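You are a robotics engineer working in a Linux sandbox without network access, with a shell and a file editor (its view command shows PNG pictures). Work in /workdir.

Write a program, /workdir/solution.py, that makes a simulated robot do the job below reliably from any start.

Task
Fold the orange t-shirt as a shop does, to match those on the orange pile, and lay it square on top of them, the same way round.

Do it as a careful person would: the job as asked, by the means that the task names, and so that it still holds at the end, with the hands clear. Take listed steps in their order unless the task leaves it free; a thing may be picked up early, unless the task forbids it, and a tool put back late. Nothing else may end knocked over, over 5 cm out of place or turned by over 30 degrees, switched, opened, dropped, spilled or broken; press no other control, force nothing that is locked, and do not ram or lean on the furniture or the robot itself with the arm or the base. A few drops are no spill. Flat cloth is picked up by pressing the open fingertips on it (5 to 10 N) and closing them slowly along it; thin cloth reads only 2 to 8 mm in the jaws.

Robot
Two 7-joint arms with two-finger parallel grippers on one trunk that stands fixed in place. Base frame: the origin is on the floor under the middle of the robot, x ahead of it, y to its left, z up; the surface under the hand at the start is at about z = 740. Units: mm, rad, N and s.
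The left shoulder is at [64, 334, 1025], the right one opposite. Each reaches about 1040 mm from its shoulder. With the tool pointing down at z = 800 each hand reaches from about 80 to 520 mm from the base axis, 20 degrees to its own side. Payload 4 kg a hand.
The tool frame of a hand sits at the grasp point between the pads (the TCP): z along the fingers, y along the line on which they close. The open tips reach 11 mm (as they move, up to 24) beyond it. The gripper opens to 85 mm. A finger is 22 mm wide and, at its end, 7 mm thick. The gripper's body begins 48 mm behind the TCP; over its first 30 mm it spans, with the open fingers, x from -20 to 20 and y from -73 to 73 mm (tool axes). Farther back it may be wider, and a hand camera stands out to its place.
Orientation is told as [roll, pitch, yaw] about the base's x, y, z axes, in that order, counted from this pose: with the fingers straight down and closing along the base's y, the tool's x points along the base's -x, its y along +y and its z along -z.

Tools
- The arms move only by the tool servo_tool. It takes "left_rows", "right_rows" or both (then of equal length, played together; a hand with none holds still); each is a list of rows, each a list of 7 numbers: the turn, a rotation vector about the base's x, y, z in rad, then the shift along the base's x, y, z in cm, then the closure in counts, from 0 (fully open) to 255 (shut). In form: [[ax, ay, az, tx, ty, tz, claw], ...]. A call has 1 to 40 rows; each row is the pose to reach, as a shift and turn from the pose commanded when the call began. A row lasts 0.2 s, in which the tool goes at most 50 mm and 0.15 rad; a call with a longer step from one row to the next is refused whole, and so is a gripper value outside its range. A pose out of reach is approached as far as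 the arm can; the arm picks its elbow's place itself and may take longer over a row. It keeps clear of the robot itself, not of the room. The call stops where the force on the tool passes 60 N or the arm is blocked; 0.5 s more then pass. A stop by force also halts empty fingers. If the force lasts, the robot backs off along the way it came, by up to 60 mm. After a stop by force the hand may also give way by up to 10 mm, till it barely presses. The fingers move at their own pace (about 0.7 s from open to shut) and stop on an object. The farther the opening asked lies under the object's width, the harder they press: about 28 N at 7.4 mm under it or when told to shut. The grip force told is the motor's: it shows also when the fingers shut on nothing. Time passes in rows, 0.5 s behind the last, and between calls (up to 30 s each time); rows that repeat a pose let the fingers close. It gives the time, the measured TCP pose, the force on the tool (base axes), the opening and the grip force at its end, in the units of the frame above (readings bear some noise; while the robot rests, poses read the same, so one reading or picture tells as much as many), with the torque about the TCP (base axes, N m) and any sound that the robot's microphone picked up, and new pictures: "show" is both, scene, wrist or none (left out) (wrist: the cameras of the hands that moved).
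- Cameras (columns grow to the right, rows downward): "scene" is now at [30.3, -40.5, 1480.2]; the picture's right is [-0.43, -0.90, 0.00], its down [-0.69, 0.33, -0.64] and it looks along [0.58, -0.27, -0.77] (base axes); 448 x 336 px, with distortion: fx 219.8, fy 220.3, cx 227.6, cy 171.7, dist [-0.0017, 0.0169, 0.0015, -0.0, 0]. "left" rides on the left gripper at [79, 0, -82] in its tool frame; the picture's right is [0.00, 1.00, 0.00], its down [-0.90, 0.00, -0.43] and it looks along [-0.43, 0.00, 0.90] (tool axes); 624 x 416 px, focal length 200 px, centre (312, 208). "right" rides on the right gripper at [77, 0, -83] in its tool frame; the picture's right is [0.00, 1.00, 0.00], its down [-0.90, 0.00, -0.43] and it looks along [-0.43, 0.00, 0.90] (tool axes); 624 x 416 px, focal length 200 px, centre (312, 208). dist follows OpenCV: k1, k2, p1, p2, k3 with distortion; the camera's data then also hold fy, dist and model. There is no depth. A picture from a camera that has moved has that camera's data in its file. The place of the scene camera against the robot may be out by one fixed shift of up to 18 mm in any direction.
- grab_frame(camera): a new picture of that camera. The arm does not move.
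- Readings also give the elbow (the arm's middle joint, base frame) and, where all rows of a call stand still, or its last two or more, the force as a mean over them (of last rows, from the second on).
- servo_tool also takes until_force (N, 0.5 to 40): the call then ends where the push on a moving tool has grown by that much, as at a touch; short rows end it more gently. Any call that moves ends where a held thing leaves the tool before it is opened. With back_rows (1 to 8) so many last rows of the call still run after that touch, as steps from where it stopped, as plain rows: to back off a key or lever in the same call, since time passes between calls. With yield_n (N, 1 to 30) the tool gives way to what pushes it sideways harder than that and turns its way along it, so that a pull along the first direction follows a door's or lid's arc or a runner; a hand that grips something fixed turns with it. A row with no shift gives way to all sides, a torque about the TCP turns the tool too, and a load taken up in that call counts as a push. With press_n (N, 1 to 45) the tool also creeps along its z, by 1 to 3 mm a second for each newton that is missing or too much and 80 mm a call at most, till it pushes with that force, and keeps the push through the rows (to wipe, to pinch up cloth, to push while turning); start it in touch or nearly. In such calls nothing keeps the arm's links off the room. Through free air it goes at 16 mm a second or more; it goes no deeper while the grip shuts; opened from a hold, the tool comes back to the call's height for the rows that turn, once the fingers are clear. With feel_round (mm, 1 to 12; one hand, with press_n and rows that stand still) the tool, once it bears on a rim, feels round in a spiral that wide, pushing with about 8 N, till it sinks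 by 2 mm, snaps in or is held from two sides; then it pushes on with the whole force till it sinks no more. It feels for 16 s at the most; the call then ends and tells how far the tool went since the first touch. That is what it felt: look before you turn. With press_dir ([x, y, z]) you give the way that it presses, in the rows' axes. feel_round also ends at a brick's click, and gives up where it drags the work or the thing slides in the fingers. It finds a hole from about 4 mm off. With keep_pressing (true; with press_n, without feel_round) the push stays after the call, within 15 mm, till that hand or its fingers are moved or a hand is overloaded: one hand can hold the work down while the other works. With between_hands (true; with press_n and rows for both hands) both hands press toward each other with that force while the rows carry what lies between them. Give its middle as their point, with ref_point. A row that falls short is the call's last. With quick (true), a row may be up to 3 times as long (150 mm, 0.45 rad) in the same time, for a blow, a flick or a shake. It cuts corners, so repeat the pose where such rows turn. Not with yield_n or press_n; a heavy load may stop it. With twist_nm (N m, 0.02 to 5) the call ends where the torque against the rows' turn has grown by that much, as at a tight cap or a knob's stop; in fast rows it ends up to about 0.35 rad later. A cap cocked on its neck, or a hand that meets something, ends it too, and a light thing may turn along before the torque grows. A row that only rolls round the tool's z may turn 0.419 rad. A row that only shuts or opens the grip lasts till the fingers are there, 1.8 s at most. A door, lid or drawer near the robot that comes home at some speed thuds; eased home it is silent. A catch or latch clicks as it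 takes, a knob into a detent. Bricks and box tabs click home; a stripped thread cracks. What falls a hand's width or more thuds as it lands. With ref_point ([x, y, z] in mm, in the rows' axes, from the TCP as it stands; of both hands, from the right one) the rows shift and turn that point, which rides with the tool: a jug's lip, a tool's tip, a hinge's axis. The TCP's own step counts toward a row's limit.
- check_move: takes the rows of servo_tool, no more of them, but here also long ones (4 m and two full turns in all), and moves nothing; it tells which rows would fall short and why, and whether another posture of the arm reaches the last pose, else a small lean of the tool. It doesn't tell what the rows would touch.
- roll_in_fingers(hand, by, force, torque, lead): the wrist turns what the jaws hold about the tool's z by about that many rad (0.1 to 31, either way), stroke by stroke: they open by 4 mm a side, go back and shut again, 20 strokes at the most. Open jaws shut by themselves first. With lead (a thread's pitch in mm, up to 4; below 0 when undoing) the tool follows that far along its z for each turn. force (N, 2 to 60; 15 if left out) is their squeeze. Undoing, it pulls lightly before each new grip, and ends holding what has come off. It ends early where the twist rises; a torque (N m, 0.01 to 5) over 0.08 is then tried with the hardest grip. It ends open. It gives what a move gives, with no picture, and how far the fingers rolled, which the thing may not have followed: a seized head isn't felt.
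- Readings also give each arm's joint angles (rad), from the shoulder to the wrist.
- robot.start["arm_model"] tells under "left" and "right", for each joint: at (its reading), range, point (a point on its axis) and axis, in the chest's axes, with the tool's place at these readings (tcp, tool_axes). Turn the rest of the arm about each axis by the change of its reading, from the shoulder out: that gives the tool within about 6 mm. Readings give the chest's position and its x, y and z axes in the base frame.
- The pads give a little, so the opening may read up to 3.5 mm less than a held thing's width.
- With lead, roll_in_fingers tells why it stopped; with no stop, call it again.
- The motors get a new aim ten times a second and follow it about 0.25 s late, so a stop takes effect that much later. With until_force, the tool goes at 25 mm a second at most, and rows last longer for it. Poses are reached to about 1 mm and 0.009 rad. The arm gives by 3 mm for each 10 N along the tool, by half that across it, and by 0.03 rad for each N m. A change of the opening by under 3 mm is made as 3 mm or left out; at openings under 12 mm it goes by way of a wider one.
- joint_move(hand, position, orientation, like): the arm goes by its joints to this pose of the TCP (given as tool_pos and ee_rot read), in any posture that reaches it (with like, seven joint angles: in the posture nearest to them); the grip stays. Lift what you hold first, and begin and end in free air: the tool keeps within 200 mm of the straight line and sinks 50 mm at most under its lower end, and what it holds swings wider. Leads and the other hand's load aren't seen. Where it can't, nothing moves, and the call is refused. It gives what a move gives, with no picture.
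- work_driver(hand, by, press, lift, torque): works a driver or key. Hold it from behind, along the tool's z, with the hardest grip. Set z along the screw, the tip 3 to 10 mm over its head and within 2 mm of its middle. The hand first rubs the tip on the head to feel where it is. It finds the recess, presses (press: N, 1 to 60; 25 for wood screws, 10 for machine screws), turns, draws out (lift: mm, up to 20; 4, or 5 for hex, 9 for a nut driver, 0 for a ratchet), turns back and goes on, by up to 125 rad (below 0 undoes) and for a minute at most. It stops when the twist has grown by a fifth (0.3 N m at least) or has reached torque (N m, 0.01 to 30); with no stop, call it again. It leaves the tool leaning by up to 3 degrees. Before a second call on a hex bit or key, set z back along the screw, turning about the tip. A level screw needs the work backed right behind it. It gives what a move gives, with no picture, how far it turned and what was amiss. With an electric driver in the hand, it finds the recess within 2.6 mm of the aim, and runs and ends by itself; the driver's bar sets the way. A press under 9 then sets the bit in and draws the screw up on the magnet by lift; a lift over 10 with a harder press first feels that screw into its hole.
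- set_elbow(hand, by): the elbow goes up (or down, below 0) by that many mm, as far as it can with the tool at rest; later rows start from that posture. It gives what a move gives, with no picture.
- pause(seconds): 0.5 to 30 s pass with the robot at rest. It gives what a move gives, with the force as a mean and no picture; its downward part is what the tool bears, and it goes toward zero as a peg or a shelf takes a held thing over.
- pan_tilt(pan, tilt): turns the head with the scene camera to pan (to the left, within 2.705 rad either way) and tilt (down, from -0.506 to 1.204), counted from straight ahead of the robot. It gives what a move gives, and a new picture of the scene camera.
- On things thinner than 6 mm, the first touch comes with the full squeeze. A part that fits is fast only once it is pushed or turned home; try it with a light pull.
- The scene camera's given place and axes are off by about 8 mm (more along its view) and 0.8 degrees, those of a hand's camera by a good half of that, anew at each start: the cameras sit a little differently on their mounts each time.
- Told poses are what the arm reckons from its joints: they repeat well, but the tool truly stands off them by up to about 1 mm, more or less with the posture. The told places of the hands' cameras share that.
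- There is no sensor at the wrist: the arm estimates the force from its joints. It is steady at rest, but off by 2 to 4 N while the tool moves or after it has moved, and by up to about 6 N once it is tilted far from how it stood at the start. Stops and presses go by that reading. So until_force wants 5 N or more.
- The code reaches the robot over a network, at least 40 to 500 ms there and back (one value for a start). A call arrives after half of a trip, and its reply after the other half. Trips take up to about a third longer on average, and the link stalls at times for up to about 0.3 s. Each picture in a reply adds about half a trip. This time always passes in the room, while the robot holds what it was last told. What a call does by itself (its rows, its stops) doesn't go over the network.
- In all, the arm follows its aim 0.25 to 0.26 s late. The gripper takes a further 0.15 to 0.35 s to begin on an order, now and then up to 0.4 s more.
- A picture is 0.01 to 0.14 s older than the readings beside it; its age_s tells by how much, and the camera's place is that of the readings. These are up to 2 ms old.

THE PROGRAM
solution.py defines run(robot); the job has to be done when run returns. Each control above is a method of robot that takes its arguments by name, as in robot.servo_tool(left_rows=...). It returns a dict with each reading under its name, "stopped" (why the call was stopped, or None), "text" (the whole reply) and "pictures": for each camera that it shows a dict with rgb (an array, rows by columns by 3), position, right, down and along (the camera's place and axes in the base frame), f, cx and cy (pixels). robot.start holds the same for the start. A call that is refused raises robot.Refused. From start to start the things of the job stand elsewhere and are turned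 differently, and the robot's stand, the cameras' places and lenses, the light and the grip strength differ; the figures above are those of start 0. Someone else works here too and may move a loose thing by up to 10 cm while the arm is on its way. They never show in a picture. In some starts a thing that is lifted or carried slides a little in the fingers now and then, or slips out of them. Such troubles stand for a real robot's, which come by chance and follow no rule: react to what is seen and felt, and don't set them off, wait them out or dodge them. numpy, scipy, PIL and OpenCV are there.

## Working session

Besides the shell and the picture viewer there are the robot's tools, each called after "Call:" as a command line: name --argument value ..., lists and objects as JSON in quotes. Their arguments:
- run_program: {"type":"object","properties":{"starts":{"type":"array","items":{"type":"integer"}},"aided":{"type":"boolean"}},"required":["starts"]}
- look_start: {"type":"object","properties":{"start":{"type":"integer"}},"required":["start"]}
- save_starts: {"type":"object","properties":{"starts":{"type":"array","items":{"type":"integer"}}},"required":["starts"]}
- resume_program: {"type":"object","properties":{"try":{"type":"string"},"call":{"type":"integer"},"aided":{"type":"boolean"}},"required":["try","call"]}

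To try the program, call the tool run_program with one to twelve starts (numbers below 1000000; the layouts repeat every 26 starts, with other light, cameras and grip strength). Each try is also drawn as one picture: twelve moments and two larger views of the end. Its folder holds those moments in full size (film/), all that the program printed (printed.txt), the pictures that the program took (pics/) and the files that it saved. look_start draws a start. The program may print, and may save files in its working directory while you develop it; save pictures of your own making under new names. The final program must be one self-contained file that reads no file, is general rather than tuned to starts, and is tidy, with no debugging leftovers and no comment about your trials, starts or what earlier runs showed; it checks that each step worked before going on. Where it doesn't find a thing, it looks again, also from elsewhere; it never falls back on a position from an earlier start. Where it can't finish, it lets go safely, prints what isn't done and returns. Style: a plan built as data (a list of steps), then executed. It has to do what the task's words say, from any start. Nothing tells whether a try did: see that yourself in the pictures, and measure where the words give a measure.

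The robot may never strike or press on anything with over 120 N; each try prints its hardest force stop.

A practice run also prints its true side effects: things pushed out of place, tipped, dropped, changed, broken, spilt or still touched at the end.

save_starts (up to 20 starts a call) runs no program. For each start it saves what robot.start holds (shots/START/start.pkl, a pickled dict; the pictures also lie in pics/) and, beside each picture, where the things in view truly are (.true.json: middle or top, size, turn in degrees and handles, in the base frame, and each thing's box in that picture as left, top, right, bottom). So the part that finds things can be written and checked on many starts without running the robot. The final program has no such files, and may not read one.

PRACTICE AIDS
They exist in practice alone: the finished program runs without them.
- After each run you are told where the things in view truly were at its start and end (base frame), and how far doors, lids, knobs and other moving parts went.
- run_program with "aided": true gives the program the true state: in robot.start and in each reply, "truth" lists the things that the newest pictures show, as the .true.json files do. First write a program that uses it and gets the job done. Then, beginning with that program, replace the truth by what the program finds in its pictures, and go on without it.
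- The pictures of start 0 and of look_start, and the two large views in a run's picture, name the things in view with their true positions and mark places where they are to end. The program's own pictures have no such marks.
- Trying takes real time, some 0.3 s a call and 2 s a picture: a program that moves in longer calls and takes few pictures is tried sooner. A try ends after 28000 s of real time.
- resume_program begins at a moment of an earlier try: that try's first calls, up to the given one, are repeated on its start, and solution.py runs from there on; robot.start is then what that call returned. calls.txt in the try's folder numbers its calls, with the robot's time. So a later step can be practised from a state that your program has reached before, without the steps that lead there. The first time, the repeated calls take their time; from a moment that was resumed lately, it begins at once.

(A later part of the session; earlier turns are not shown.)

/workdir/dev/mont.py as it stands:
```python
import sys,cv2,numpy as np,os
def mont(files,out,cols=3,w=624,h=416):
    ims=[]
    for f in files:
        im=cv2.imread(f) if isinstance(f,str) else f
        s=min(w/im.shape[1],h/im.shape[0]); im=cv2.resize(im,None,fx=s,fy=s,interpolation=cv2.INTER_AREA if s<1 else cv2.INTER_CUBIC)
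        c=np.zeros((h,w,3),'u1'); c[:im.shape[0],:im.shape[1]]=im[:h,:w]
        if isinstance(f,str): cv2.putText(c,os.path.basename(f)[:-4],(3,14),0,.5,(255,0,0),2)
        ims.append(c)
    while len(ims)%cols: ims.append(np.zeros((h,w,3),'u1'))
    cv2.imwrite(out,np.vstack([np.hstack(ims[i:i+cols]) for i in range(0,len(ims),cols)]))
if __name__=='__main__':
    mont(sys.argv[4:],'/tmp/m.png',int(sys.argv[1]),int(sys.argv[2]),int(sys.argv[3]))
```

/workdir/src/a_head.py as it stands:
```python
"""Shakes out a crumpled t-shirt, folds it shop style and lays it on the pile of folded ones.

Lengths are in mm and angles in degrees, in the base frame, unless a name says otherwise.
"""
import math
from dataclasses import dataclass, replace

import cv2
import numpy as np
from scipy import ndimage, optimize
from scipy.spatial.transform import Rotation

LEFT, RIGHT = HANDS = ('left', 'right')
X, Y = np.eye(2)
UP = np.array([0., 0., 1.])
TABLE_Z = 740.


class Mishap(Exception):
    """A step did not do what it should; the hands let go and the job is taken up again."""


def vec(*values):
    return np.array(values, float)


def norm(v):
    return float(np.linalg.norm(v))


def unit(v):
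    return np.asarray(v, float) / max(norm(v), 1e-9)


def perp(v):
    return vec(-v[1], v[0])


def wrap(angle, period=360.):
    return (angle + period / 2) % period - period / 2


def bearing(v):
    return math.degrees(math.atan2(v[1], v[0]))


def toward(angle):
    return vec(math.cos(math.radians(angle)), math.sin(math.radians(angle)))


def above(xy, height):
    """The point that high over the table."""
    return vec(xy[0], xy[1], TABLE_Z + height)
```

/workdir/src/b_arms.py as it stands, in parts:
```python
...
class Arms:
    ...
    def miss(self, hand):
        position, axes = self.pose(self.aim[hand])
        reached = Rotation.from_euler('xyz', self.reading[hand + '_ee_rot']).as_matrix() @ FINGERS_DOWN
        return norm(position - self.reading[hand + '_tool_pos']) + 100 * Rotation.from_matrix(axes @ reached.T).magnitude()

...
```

View /tmp/m.png

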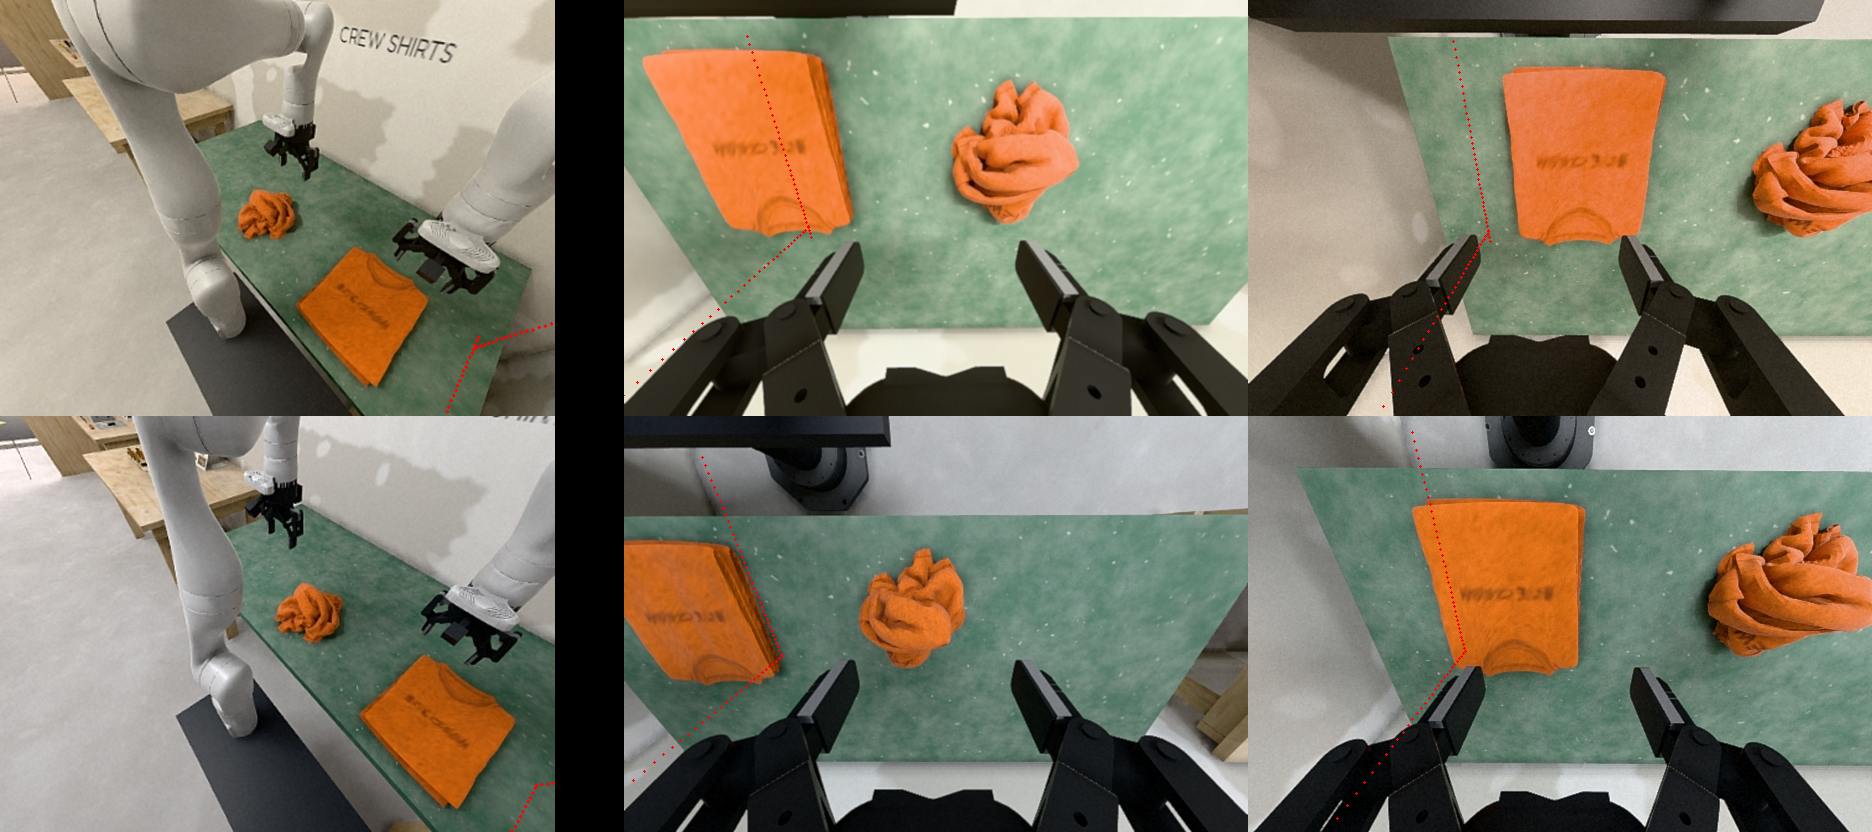

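```bash
cd /workdir; cat > src/c_sight.py <<'E'
# ---------------------------------------------------------------- cameras

CAMERAS = ('left', 'right', 'scene')
MOUNT_PLAY = {'left': (5., .008), 'right': (5., .008), 'scene': (14., .015)}
PIXEL = 2.5


class View:
    """A picture, sorted into cloth and table. `fixes` holds each camera's measured offset on its mount."""

    def __init__(self, name, picture, fixes):
        self.name, self.picture, self.fixes = name, picture, fixes
        self.rgb = picture['rgb'].astype(np.float32)
        r, g, b = cv2.split(cv2.GaussianBlur(self.rgb, (0, 0), .6))
        self.cloth = ((r > 1.36 * g) & (r > 1.7 * b) & (r > 45)).astype(np.float32)
        self.table = ((g > 1.14 * r) & (g > 1.02 * b) & (g > 42)).astype(np.float32)

    def place(self, fix=None):
        """The camera's position and its axes (right, down, along) as rows."""
        fix = self.fixes[self.name] if fix is None else fix
        axes = np.array([self.picture[key] for key in ('right', 'down', 'along')])
        return self.picture['position'] + fix[:3] @ axes, Rotation.from_rotvec(fix[3:]).as_matrix() @ axes

    def lookup(self, points):
        """Column and row for each point of a level plane, and the pixels that fall on a square mm there."""
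        (position, axes), p = self.place(), self.picture
        x, y, depth = np.moveaxis(((points - position) @ axes.T).astype(np.float32), -1, 0)
        ahead, depth = depth > 20, np.maximum(depth, 20)
        x, y = np.clip(x / depth, -3, 3), np.clip(y / depth, -3, 3)
        k1, k2, p1, p2, k3 = (float(k) for k in p.get('dist', [0.] * 5))
        r2 = x * x + y * y
        radial = 1 + r2 * (k1 + r2 * (k2 + r2 * k3))
        columns = p['cx'] + p['f'] * (x * radial + 2 * p1 * x * y + p2 * (r2 + 2 * x * x))
        rows = p['cy'] + p.get('fy', p['f']) * (y * radial + p1 * (r2 + 2 * y * y) + 2 * p2 * x * y)
        density = p['f'] ** 2 * max(position[2] - points[0, 0, 2], 0.) / depth ** 3
        return np.where(ahead, columns, -9).astype(np.float32), rows.astype(np.float32), density.astype(np.float32)

    def from_above(self, points, *layers):
        columns, rows, density = self.lookup(points)
        return [density] + [cv2.remap(layer, columns, rows, cv2.INTER_LINEAR) for layer in layers]


def level_grid(low, high, height, step=PIXEL):
    x, y = np.meshgrid(*(np.arange(a, b, step) for a, b in zip(low, high)), indexing='ij')
    return np.stack([x, y, np.full_like(x, TABLE_Z + height)], -1)


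def disc(radius):
    return cv2.getStructuringElement(cv2.MORPH_ELLIPSE, (2 * radius + 1,) * 2)


def grain(view, grid, kind):
    """The fine pattern of the table or the cloth as seen from above, and where there is one."""
    region = cv2.erode(cv2.morphologyEx(kind, cv2.MORPH_CLOSE, disc(2)), disc(2))
    density, grey, seen = view.from_above(grid, np.log(view.rgb.mean(-1) + 5), region)
    seen = ((seen > .99) & (density > .015)).astype(np.float32)
    fine, coarse = (cv2.GaussianBlur(grey * seen, (0, 0), s) / (cv2.GaussianBlur(seen, (0, 0), s) + 1e-4) for s in (1.3, 7))
    return (fine - coarse) * seen, seen


def matches(first, second, size=48, search=12):
    """Pairs of grid places at which two patterns show the same patch."""
    (a, seen_a), (b, seen_b), pairs = first, second, []
    for i in range(search, a.shape[0] - size - search, 30):
        for j in range(search, a.shape[1] - size - search, 30):
            if (seen_a * seen_b)[i:i + size, j:j + size].mean() < .85 if seen_a[i + size // 2, j + size // 2] else True:
                continue
            fit = cv2.matchTemplate(b[i - search:i + size + search, j - search:j + size + search],
                                    a[i:i + size, j:j + size], cv2.TM_CCOEFF_NORMED)
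            k, m = np.unravel_index(np.argmax(fit), fit.shape)
            if fit[k, m] > .55 and 0 < k < 2 * search and 0 < m < 2 * search:
                fine = [(p[2] - p[0]) / (2 * (2 * p[1] - p[0] - p[2]) + 1e-9) for p in (fit[k - 1:k + 2, m], fit[k, m - 1:m + 2])]
                middle = vec(i, j) + (size - 1) / 2
                pairs.append((middle, middle + vec(k, m) - search + fine))
    return np.array(pairs)


def calibrate(views, fixes, low, high, step=3.):
    """Finds how each camera sits on its mount, so that all views of the table's pattern agree."""
    grid = level_grid(low, high, 0., step)
    patterns = [grain(view, grid, view.table) for view in views]
    sightings = []
    for (a, first), (b, second) in itertools.combinations(zip(views, patterns), 2):
        pairs = matches(first, second)
        if len(pairs):
            spots = [np.column_stack([low + step * pairs[:, k], np.full(len(pairs), TABLE_Z)]) for k in (0, 1)]
            sightings.append([(view, (spot - view.place()[0]) @ view.place()[1].T) for view, spot in zip((a, b), spots)])
    play = np.repeat([MOUNT_PLAY[name] for name in CAMERAS], 3)

    def errors(scaled):
        trial = dict(zip(CAMERAS, (scaled * play).reshape(3, 6)))

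        def landing(view, rays):
            position, axes = view.place(trial[view.name])
            rays = rays @ axes
            return position[:2] + rays[:, :2] * (TABLE_Z - position[2]) / rays[:, 2:]
        return np.concatenate([scaled] + [(landing(*a) - landing(*b)).ravel() / 2 for a, b in sightings])
    start = np.concatenate([fixes[name] for name in CAMERAS]) / play
    fixes.update(zip(CAMERAS, (optimize.least_squares(errors, start, loss='soft_l1').x * play).reshape(3, 6)))


class TopView:
    """What several views together show of a level plane: cloth, bare table, or neither where all are blocked."""

    def __init__(self, views, low, high, height=3., ignore=None):
        self.low, self.views = vec(*low), views
        self.grid = level_grid(low, high, height)
        cloth, table = np.zeros((2,) + self.grid.shape[:2], np.float32)
        for view in views:
            weight, sees_cloth, sees_table = view.from_above(self.grid, view.cloth, view.table)
            weight = np.minimum(weight, .4)
            if ignore is not None:
                sees_cloth *= ~self.shadow(view.place()[0], ignore)
            cloth += weight * sees_cloth
            table += weight * sees_table
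        cloth, table = (cv2.GaussianBlur(votes, (0, 0), 1.) for votes in (cloth, table))
        self.cloth = (cloth > 1.3 * table) & (cloth > .002)
        self.table = ~self.cloth & (table > .002)

    def shadow(self, eye, corners):
        """The part of the plane that a convex body hides from an eye."""
        drop = np.minimum(corners[:, 2:] - eye[2], -30.)
        spots = eye[:2] + (corners[:, :2] - eye[:2]) * (self.grid[0, 0, 2] - eye[2]) / drop
        mask = np.zeros(self.grid.shape[:2], np.uint8)
        cv2.fillConvexPoly(mask, cv2.convexHull(np.round((spots - self.low) / PIXEL)[:, ::-1].astype(np.int32)), 1)
        return mask > 0

    def pieces(self, least=6000.):
        """The separate patches of cloth, largest first."""
        solid = cv2.morphologyEx(self.cloth.astype(np.uint8), cv2.MORPH_OPEN, disc(1))
        near_table = cv2.dilate(self.table.astype(np.uint8), disc(3)) > 0
        found = []
        for contour in cv2.findContours(solid, cv2.RETR_EXTERNAL, cv2.CHAIN_APPROX_NONE)[0]:
            if cv2.contourArea(contour) * PIXEL ** 2 > least:
                cells = contour[:, 0, ::-1]
                found.append(Piece(self.low + PIXEL * cells, near_table[cells[:, 0], cells[:, 1]]))
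        return sorted(found, key=lambda piece: -piece.area)


E
cat > src/d_shapes.py <<'E'
# ---------------------------------------------------------------- shapes

@dataclass
class Frame:
    """A shirt's own axes on the table: u runs toward the collar, v across it."""
    origin: np.ndarray
    angle: float

    @property
    def axes(self):
        return np.array([toward(self.angle), toward(self.angle + 90)])

    def place(self, uv):
        return self.origin + np.asarray(uv, float) @ self.axes

    def local(self, xy):
        return (np.asarray(xy, float)[..., :2] - self.origin) @ self.axes.T


@dataclass
class Corner:
    point: np.ndarray
    out: np.ndarray
    turn: float


class Piece:
    """The outline of a patch of cloth, counterclockwise in steps of 5 mm. `clear` marks where bare table borders it."""

    def __init__(self, points, clear):
        signed = cv2.contourArea(points.astype(np.float32), True)
        if signed < 0:
            points, clear = points[::-1], clear[::-1]
        points = ndimage.gaussian_filter1d(points, 1., axis=0, mode='wrap')
        way = np.concatenate([[0.], np.cumsum(np.linalg.norm(np.diff(points, axis=0), axis=1))])
        picks = np.minimum(np.searchsorted(way, np.arange(0., way[-1], 5.)), len(points) - 1)
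        along = np.roll(points, -3, 0) - np.roll(points, 3, 0)
        self.normals = (along[:, ::-1] * vec(1, -1) / np.maximum(np.linalg.norm(along, axis=1), 1e-6)[:, None])[picks]
        self.points, self.clear = points[picks] + self.normals * PIXEL / 2, clear[picks]
        self.area = abs(signed) + way[-1] * PIXEL / 2
        moments = cv2.moments(self.points.astype(np.float32))
        self.centre = vec(moments['m10'], moments['m01']) / moments['m00']

    @property
    def edge(self):
        return self.points[self.clear]

    def box(self):
        """Centre, long axis, length and width of the least rectangle round it."""
        centre, (a, b), angle = cv2.minAreaRect(self.points.astype(np.float32))
        return vec(*centre), angle if a > b else angle + 90, max(a, b), min(a, b)

    def corners(self, arm=9, least=40.):
        """Places where the outline turns outward by that many degrees or more."""
        before, after = self.points - np.roll(self.points, arm, 0), np.roll(self.points, -arm, 0) - self.points
        turns = wrap(np.degrees(np.arctan2(after[:, 1], after[:, 0]) - np.arctan2(before[:, 1], before[:, 0])))
        peaks = (turns >= ndimage.maximum_filter1d(turns, 2 * arm + 1, mode='wrap')) & (turns > least)
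        return [Corner(self.points[i], unit(unit(before[i]) - unit(after[i])), turns[i]) for i in np.flatnonzero(peaks)]

    def nearest(self, point):
        return int(np.argmin(np.linalg.norm(self.points - point, axis=1)))


class Pattern:
    """A known outline that can be laid over the edges seen."""
    STEP, MARGIN = 2., 160.

    def __init__(self, polygon):
        self.polygon = np.array(polygon, float)
        self.area = cv2.contourArea(self.polygon.astype(np.float32))
        self.middle = (self.polygon.min(0) + self.polygon.max(0)) / 2
        self.low = self.polygon.min(0) - self.MARGIN
        inside = np.zeros(((self.polygon.max(0) + self.MARGIN - self.low) / self.STEP).astype(int), np.uint8)
        cv2.fillPoly(inside, [np.round((self.polygon - self.low) / self.STEP)[:, ::-1].astype(np.int32)], 1)
        self.field = self.STEP * (ndimage.distance_transform_edt(1 - inside) - ndimage.distance_transform_edt(inside))

    def beyond(self, uv, order=1):
        """How far points lie outside the outline; below zero inside."""
        return ndimage.map_coordinates(self.field, np.moveaxis((uv - self.low) / self.STEP, -1, 0), order=order, mode='nearest')

    def agreement(self, uv, blur, strict, order=1):
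        beyond = self.beyond(uv, order)
        return np.mean(np.exp(-(beyond / blur) ** 2) - strict * np.clip((beyond - blur) / 30, 0, 2), -1)

    def fit(self, edge, guess, turn, shift, strict=1.):
        """The frame, within that turn and shift of a guess, in which most edge points lie on the outline, and their share.

        With `strict`, points outside the outline count against a frame, since folds only take cloth away."""
        def frame(pose):
            return Frame(pose[:2] - Frame(np.zeros(2), pose[2]).place(self.middle), pose[2])
        few = edge[::max(1, len(edge) // 110)]
        offsets = np.arange(-shift, shift + 1, max(shift / 9, 10.))
        middles = guess.place(self.middle) + np.stack(np.meshgrid(offsets, offsets), -1).reshape(-1, 2)
        seeds = []
        for angle in guess.angle + np.arange(-turn, turn + 1, 5.):
            uv = (few - middles[:, None]) @ Frame(0, angle).axes.T + self.middle
            scores = self.agreement(uv, 22., strict, 0)
            seeds.append((scores.max(), np.append(middles[np.argmax(scores)], angle)))
        peaks = ndimage.maximum_filter1d([score for score, _ in seeds], 5)
        seeds = sorted((seed for seed, peak in zip(seeds, peaks) if seed[0] >= peak), key=lambda seed: -seed[0])
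        results = []
        for _, pose in seeds[:5]:
            for blur in (16., 8.):
                result = optimize.minimize(lambda p: -self.agreement(frame(p).local(edge), blur, strict), pose, method='Nelder-Mead',
                                           options={'initial_simplex': pose + np.vstack([np.zeros(3), np.diag([8., 8., 2.])]),
                                                    'xatol': .3, 'fatol': 1e-3})
                pose = result.x
            results.append((-result.fun, pose))
        score, pose = max(results, key=lambda result: result[0])
        return frame(pose), float(score)


HALF_SHIRT = [(0, 253), (392, 249), (376, 297), (478, 362), (557, 295), (602, 205), (650, 90), (668, 75), (649, 40)]
SHIRT = Pattern(HALF_SHIRT + [(u, -v) for u, v in HALF_SHIRT[::-1]])
SHIRT_LENGTH, PRINT_U = 668., 462.


def ink(views, frame, height=3.):
    """The share of dark print on the chest of a shirt that lies in that frame."""
    uv = level_grid((PRINT_U - 90, -130), (PRINT_U + 90, 130), height, 2.)
    grid = np.dstack([frame.place(uv[..., :2]), uv[..., 2]])
    shares = [0.]
    for view in views:
        density, red, cloth = view.from_above(grid, view.rgb[..., 0], view.cloth)
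        if density.mean() > .05 and (cloth > .5).mean() > .85:
            dark = (red < .8 * cv2.morphologyEx(red, cv2.MORPH_CLOSE, np.ones((1, 7)))) & (cloth > .5)
            shares.append(float(ndimage.uniform_filter(dark.astype(float), (14, 80), mode='constant').max()))
    return max(shares)


E
sed -i 's/^import math$/import itertools\nimport math/' src/a_head.py
cat > dev/off.py <<'E'
import sys,json,pickle,glob,cv2,numpy as np,time
sys.path.insert(0,'/workdir/dev')
from mont import mont
exec(''.join(open(f'/workdir/src/{f}.py').read() for f in ['a_head','c_sight','d_shapes']))
def load(f):
    p=json.load(open(f[:-3]+'json')); p={k:(np.array(v) if isinstance(v,list) else v) for k,v in p.items()}; p['rgb']=cv2.imread(f)[:,:,::-1]; return p
def nofix(): return {c:np.zeros(6) for c in CAMERAS}
def views(run,n,fx,cams=CAMERAS):
    return [View(c,load(f),fx) for c in cams for f in glob.glob(f'/workdir/runs/{run}/pics/{n:03d}_{c}.png')]
def draw(t,items=(),k=1):
    num=0;den=1e-6
    for v in t.views:
        w,rgb,c,tb=v.from_above(t.grid,v.rgb,v.cloth,v.table); w=(w*(c+tb+.01*(rgb.sum(-1)>0)))**2; num=num+rgb*w[...,None]; den=den+w
    im=(num/(den[...,None]+1e-12))[:,:,::-1].astype('u1').copy()
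    def px(p): return np.round((np.atleast_2d(p)[:,:2]-t.low)/PIXEL)[:,::-1].astype(np.int32)
    for kind,p,col in items:
        if kind=='poly': cv2.polylines(im,[px(p)],True,col,1)
        if kind=='dots':
            for q in px(p): im[np.clip(q[1],0,im.shape[0]-1),np.clip(q[0],0,im.shape[1]-1)]=col
        if kind=='ring':
            for q in px(p): cv2.circle(im,tuple(map(int,q)),5,col,1)
    return im[::-1,::-1].copy()
E
cat > dev/t1.py <<'E'
exec(open('/workdir/dev/off.py').read())
fx=nofix(); st=pickle.load(open('shots/21/start.pkl','rb'))
V=[View(c,st['pictures'][c],fx) for c in ('left','right')]+views('011_start21',39,fx)
lo,hi=vec(270,-760),vec(1090,860)
for k in range(2):
    t=time.time(); calibrate(V,fx,lo,hi); print(round(time.time()-t,2),{c:(f[:3].round(1).tolist(),np.degrees(f[3:]).round(2).tolist()) for c,f in fx.items()})
fx2=nofix(); V2=[View(c,st['pictures'][c],fx2) for c in ('left','right')]+views('021_start21',66,fx2); calibrate(V2,fx2,lo,hi);calibrate(V2,fx2,lo,hi)
print({c:(f[:3].round(1).tolist(),np.degrees(f[3:]).round(2).tolist()) for c,f in fx2.items()})
F=[]
pile=np.array([[516+a,-412+b,z] for a in(-196,196) for b in(-153,153) for z in (740,779)],float)
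for run,n,cams in [('011_start21',39,CAMERAS),('011_start21',39,['scene']),('011_start21',39,['left']),('011_start21',39,['right']),('006_start21',28,CAMERAS),('006_start21',21,CAMERAS),('007_start21',43,CAMERAS),('011_start21',42,CAMERAS)]:
    t0=time.time(); v=views(run,n,fx,cams); t=TopView(v,lo,hi,3,pile); p=t.pieces()[0]; t1=time.time()
    fr,sc=SHIRT.fit(p.edge,Frame(p.centre-SHIRT.middle,0),180,180); t2=time.time()
    print(run,n,cams,'open %.2f'%(p.area/SHIRT.area),fr.origin.round(1),round(fr.angle,1),'score %.2f'%sc,'ink %.3f'%ink(v,fr),'t %.2f %.2f'%(t1-t0,t2-t1))
    F.append(draw(t,[('poly',fr.place(SHIRT.polygon),(255,0,0)),('dots',p.edge,(255,255,255)),('ring',[c.point for c in p.corners()],(0,255,255))]))
mont(F,'/tmp/m.png',2,972,492)
E
python3 dev/t1.py
```

```text
0.16 {'left': ([7.0, 3.5, -3.5], [0.12, 0.13, -0.59]), 'right': ([5.3, -0.1, 0.2], [-0.05, -0.13, 0.1]), 'scene': ([-8.8, 0.6, -0.0], [1.1, -0.26, -0.01])}
0.13 {'left': ([7.1, 3.9, -3.7], [0.08, 0.14, -0.59]), 'right': ([5.7, -0.4, 0.2], [-0.01, -0.12, 0.1]), 'scene': ([-7.9, -0.3, -0.3], [1.16, -0.22, -0.02])}
{'left': ([7.7, 5.0, -4.5], [0.05, 0.12, -0.65]), 'right': ([5.9, 0.6, -0.1], [-0.07, -0.12, 0.06]), 'scene': ([-10.3, -0.8, -1.2], [1.14, -0.31, -0.07])}
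011_start21 39 ('left', 'right', 'scene') open 0.70 [ 726.2 -220.7] 89.8 score 0.56 ink 0.030 t 0.06 0.14
011_start21 39 ['scene'] open 0.72 [ 726.3 -221.5] 89.8 score 0.53 ink 0.000 t 0.01 0.14
011_start21 39 ['left'] open 0.69 [ 726.6 -221.7] 89.9 score 0.58 ink 0.029 t 0.01 0.13
011_start21 39 ['right'] open 0.71 [ 725.4 -218.5] 89.8 score 0.48 ink 0.014 t 0.02 0.14
006_start21 28 ('left', 'right', 'scene') open 0.84 [261.9 163.2] -11.3 score 0.25 ink 0.084 t 0.05 0.13
006_start21 21 ('left', 'right', 'scene') open 0.53 [473.1 -58.3] 118.9 score 0.42 ink 0.000 t 0.05 0.14
007_start21 43 ('left', 'right', 'scene') open 0.86 [ 610.3 -142.7] 91.3 score 0.31 ink 0.075 t 0.04 0.14
011_start21 42 ('left', 'right', 'scene') open 0.49 [582.5 425.1] -89.9 score 0.28 ink 0.000 t 0.04 0.12
```

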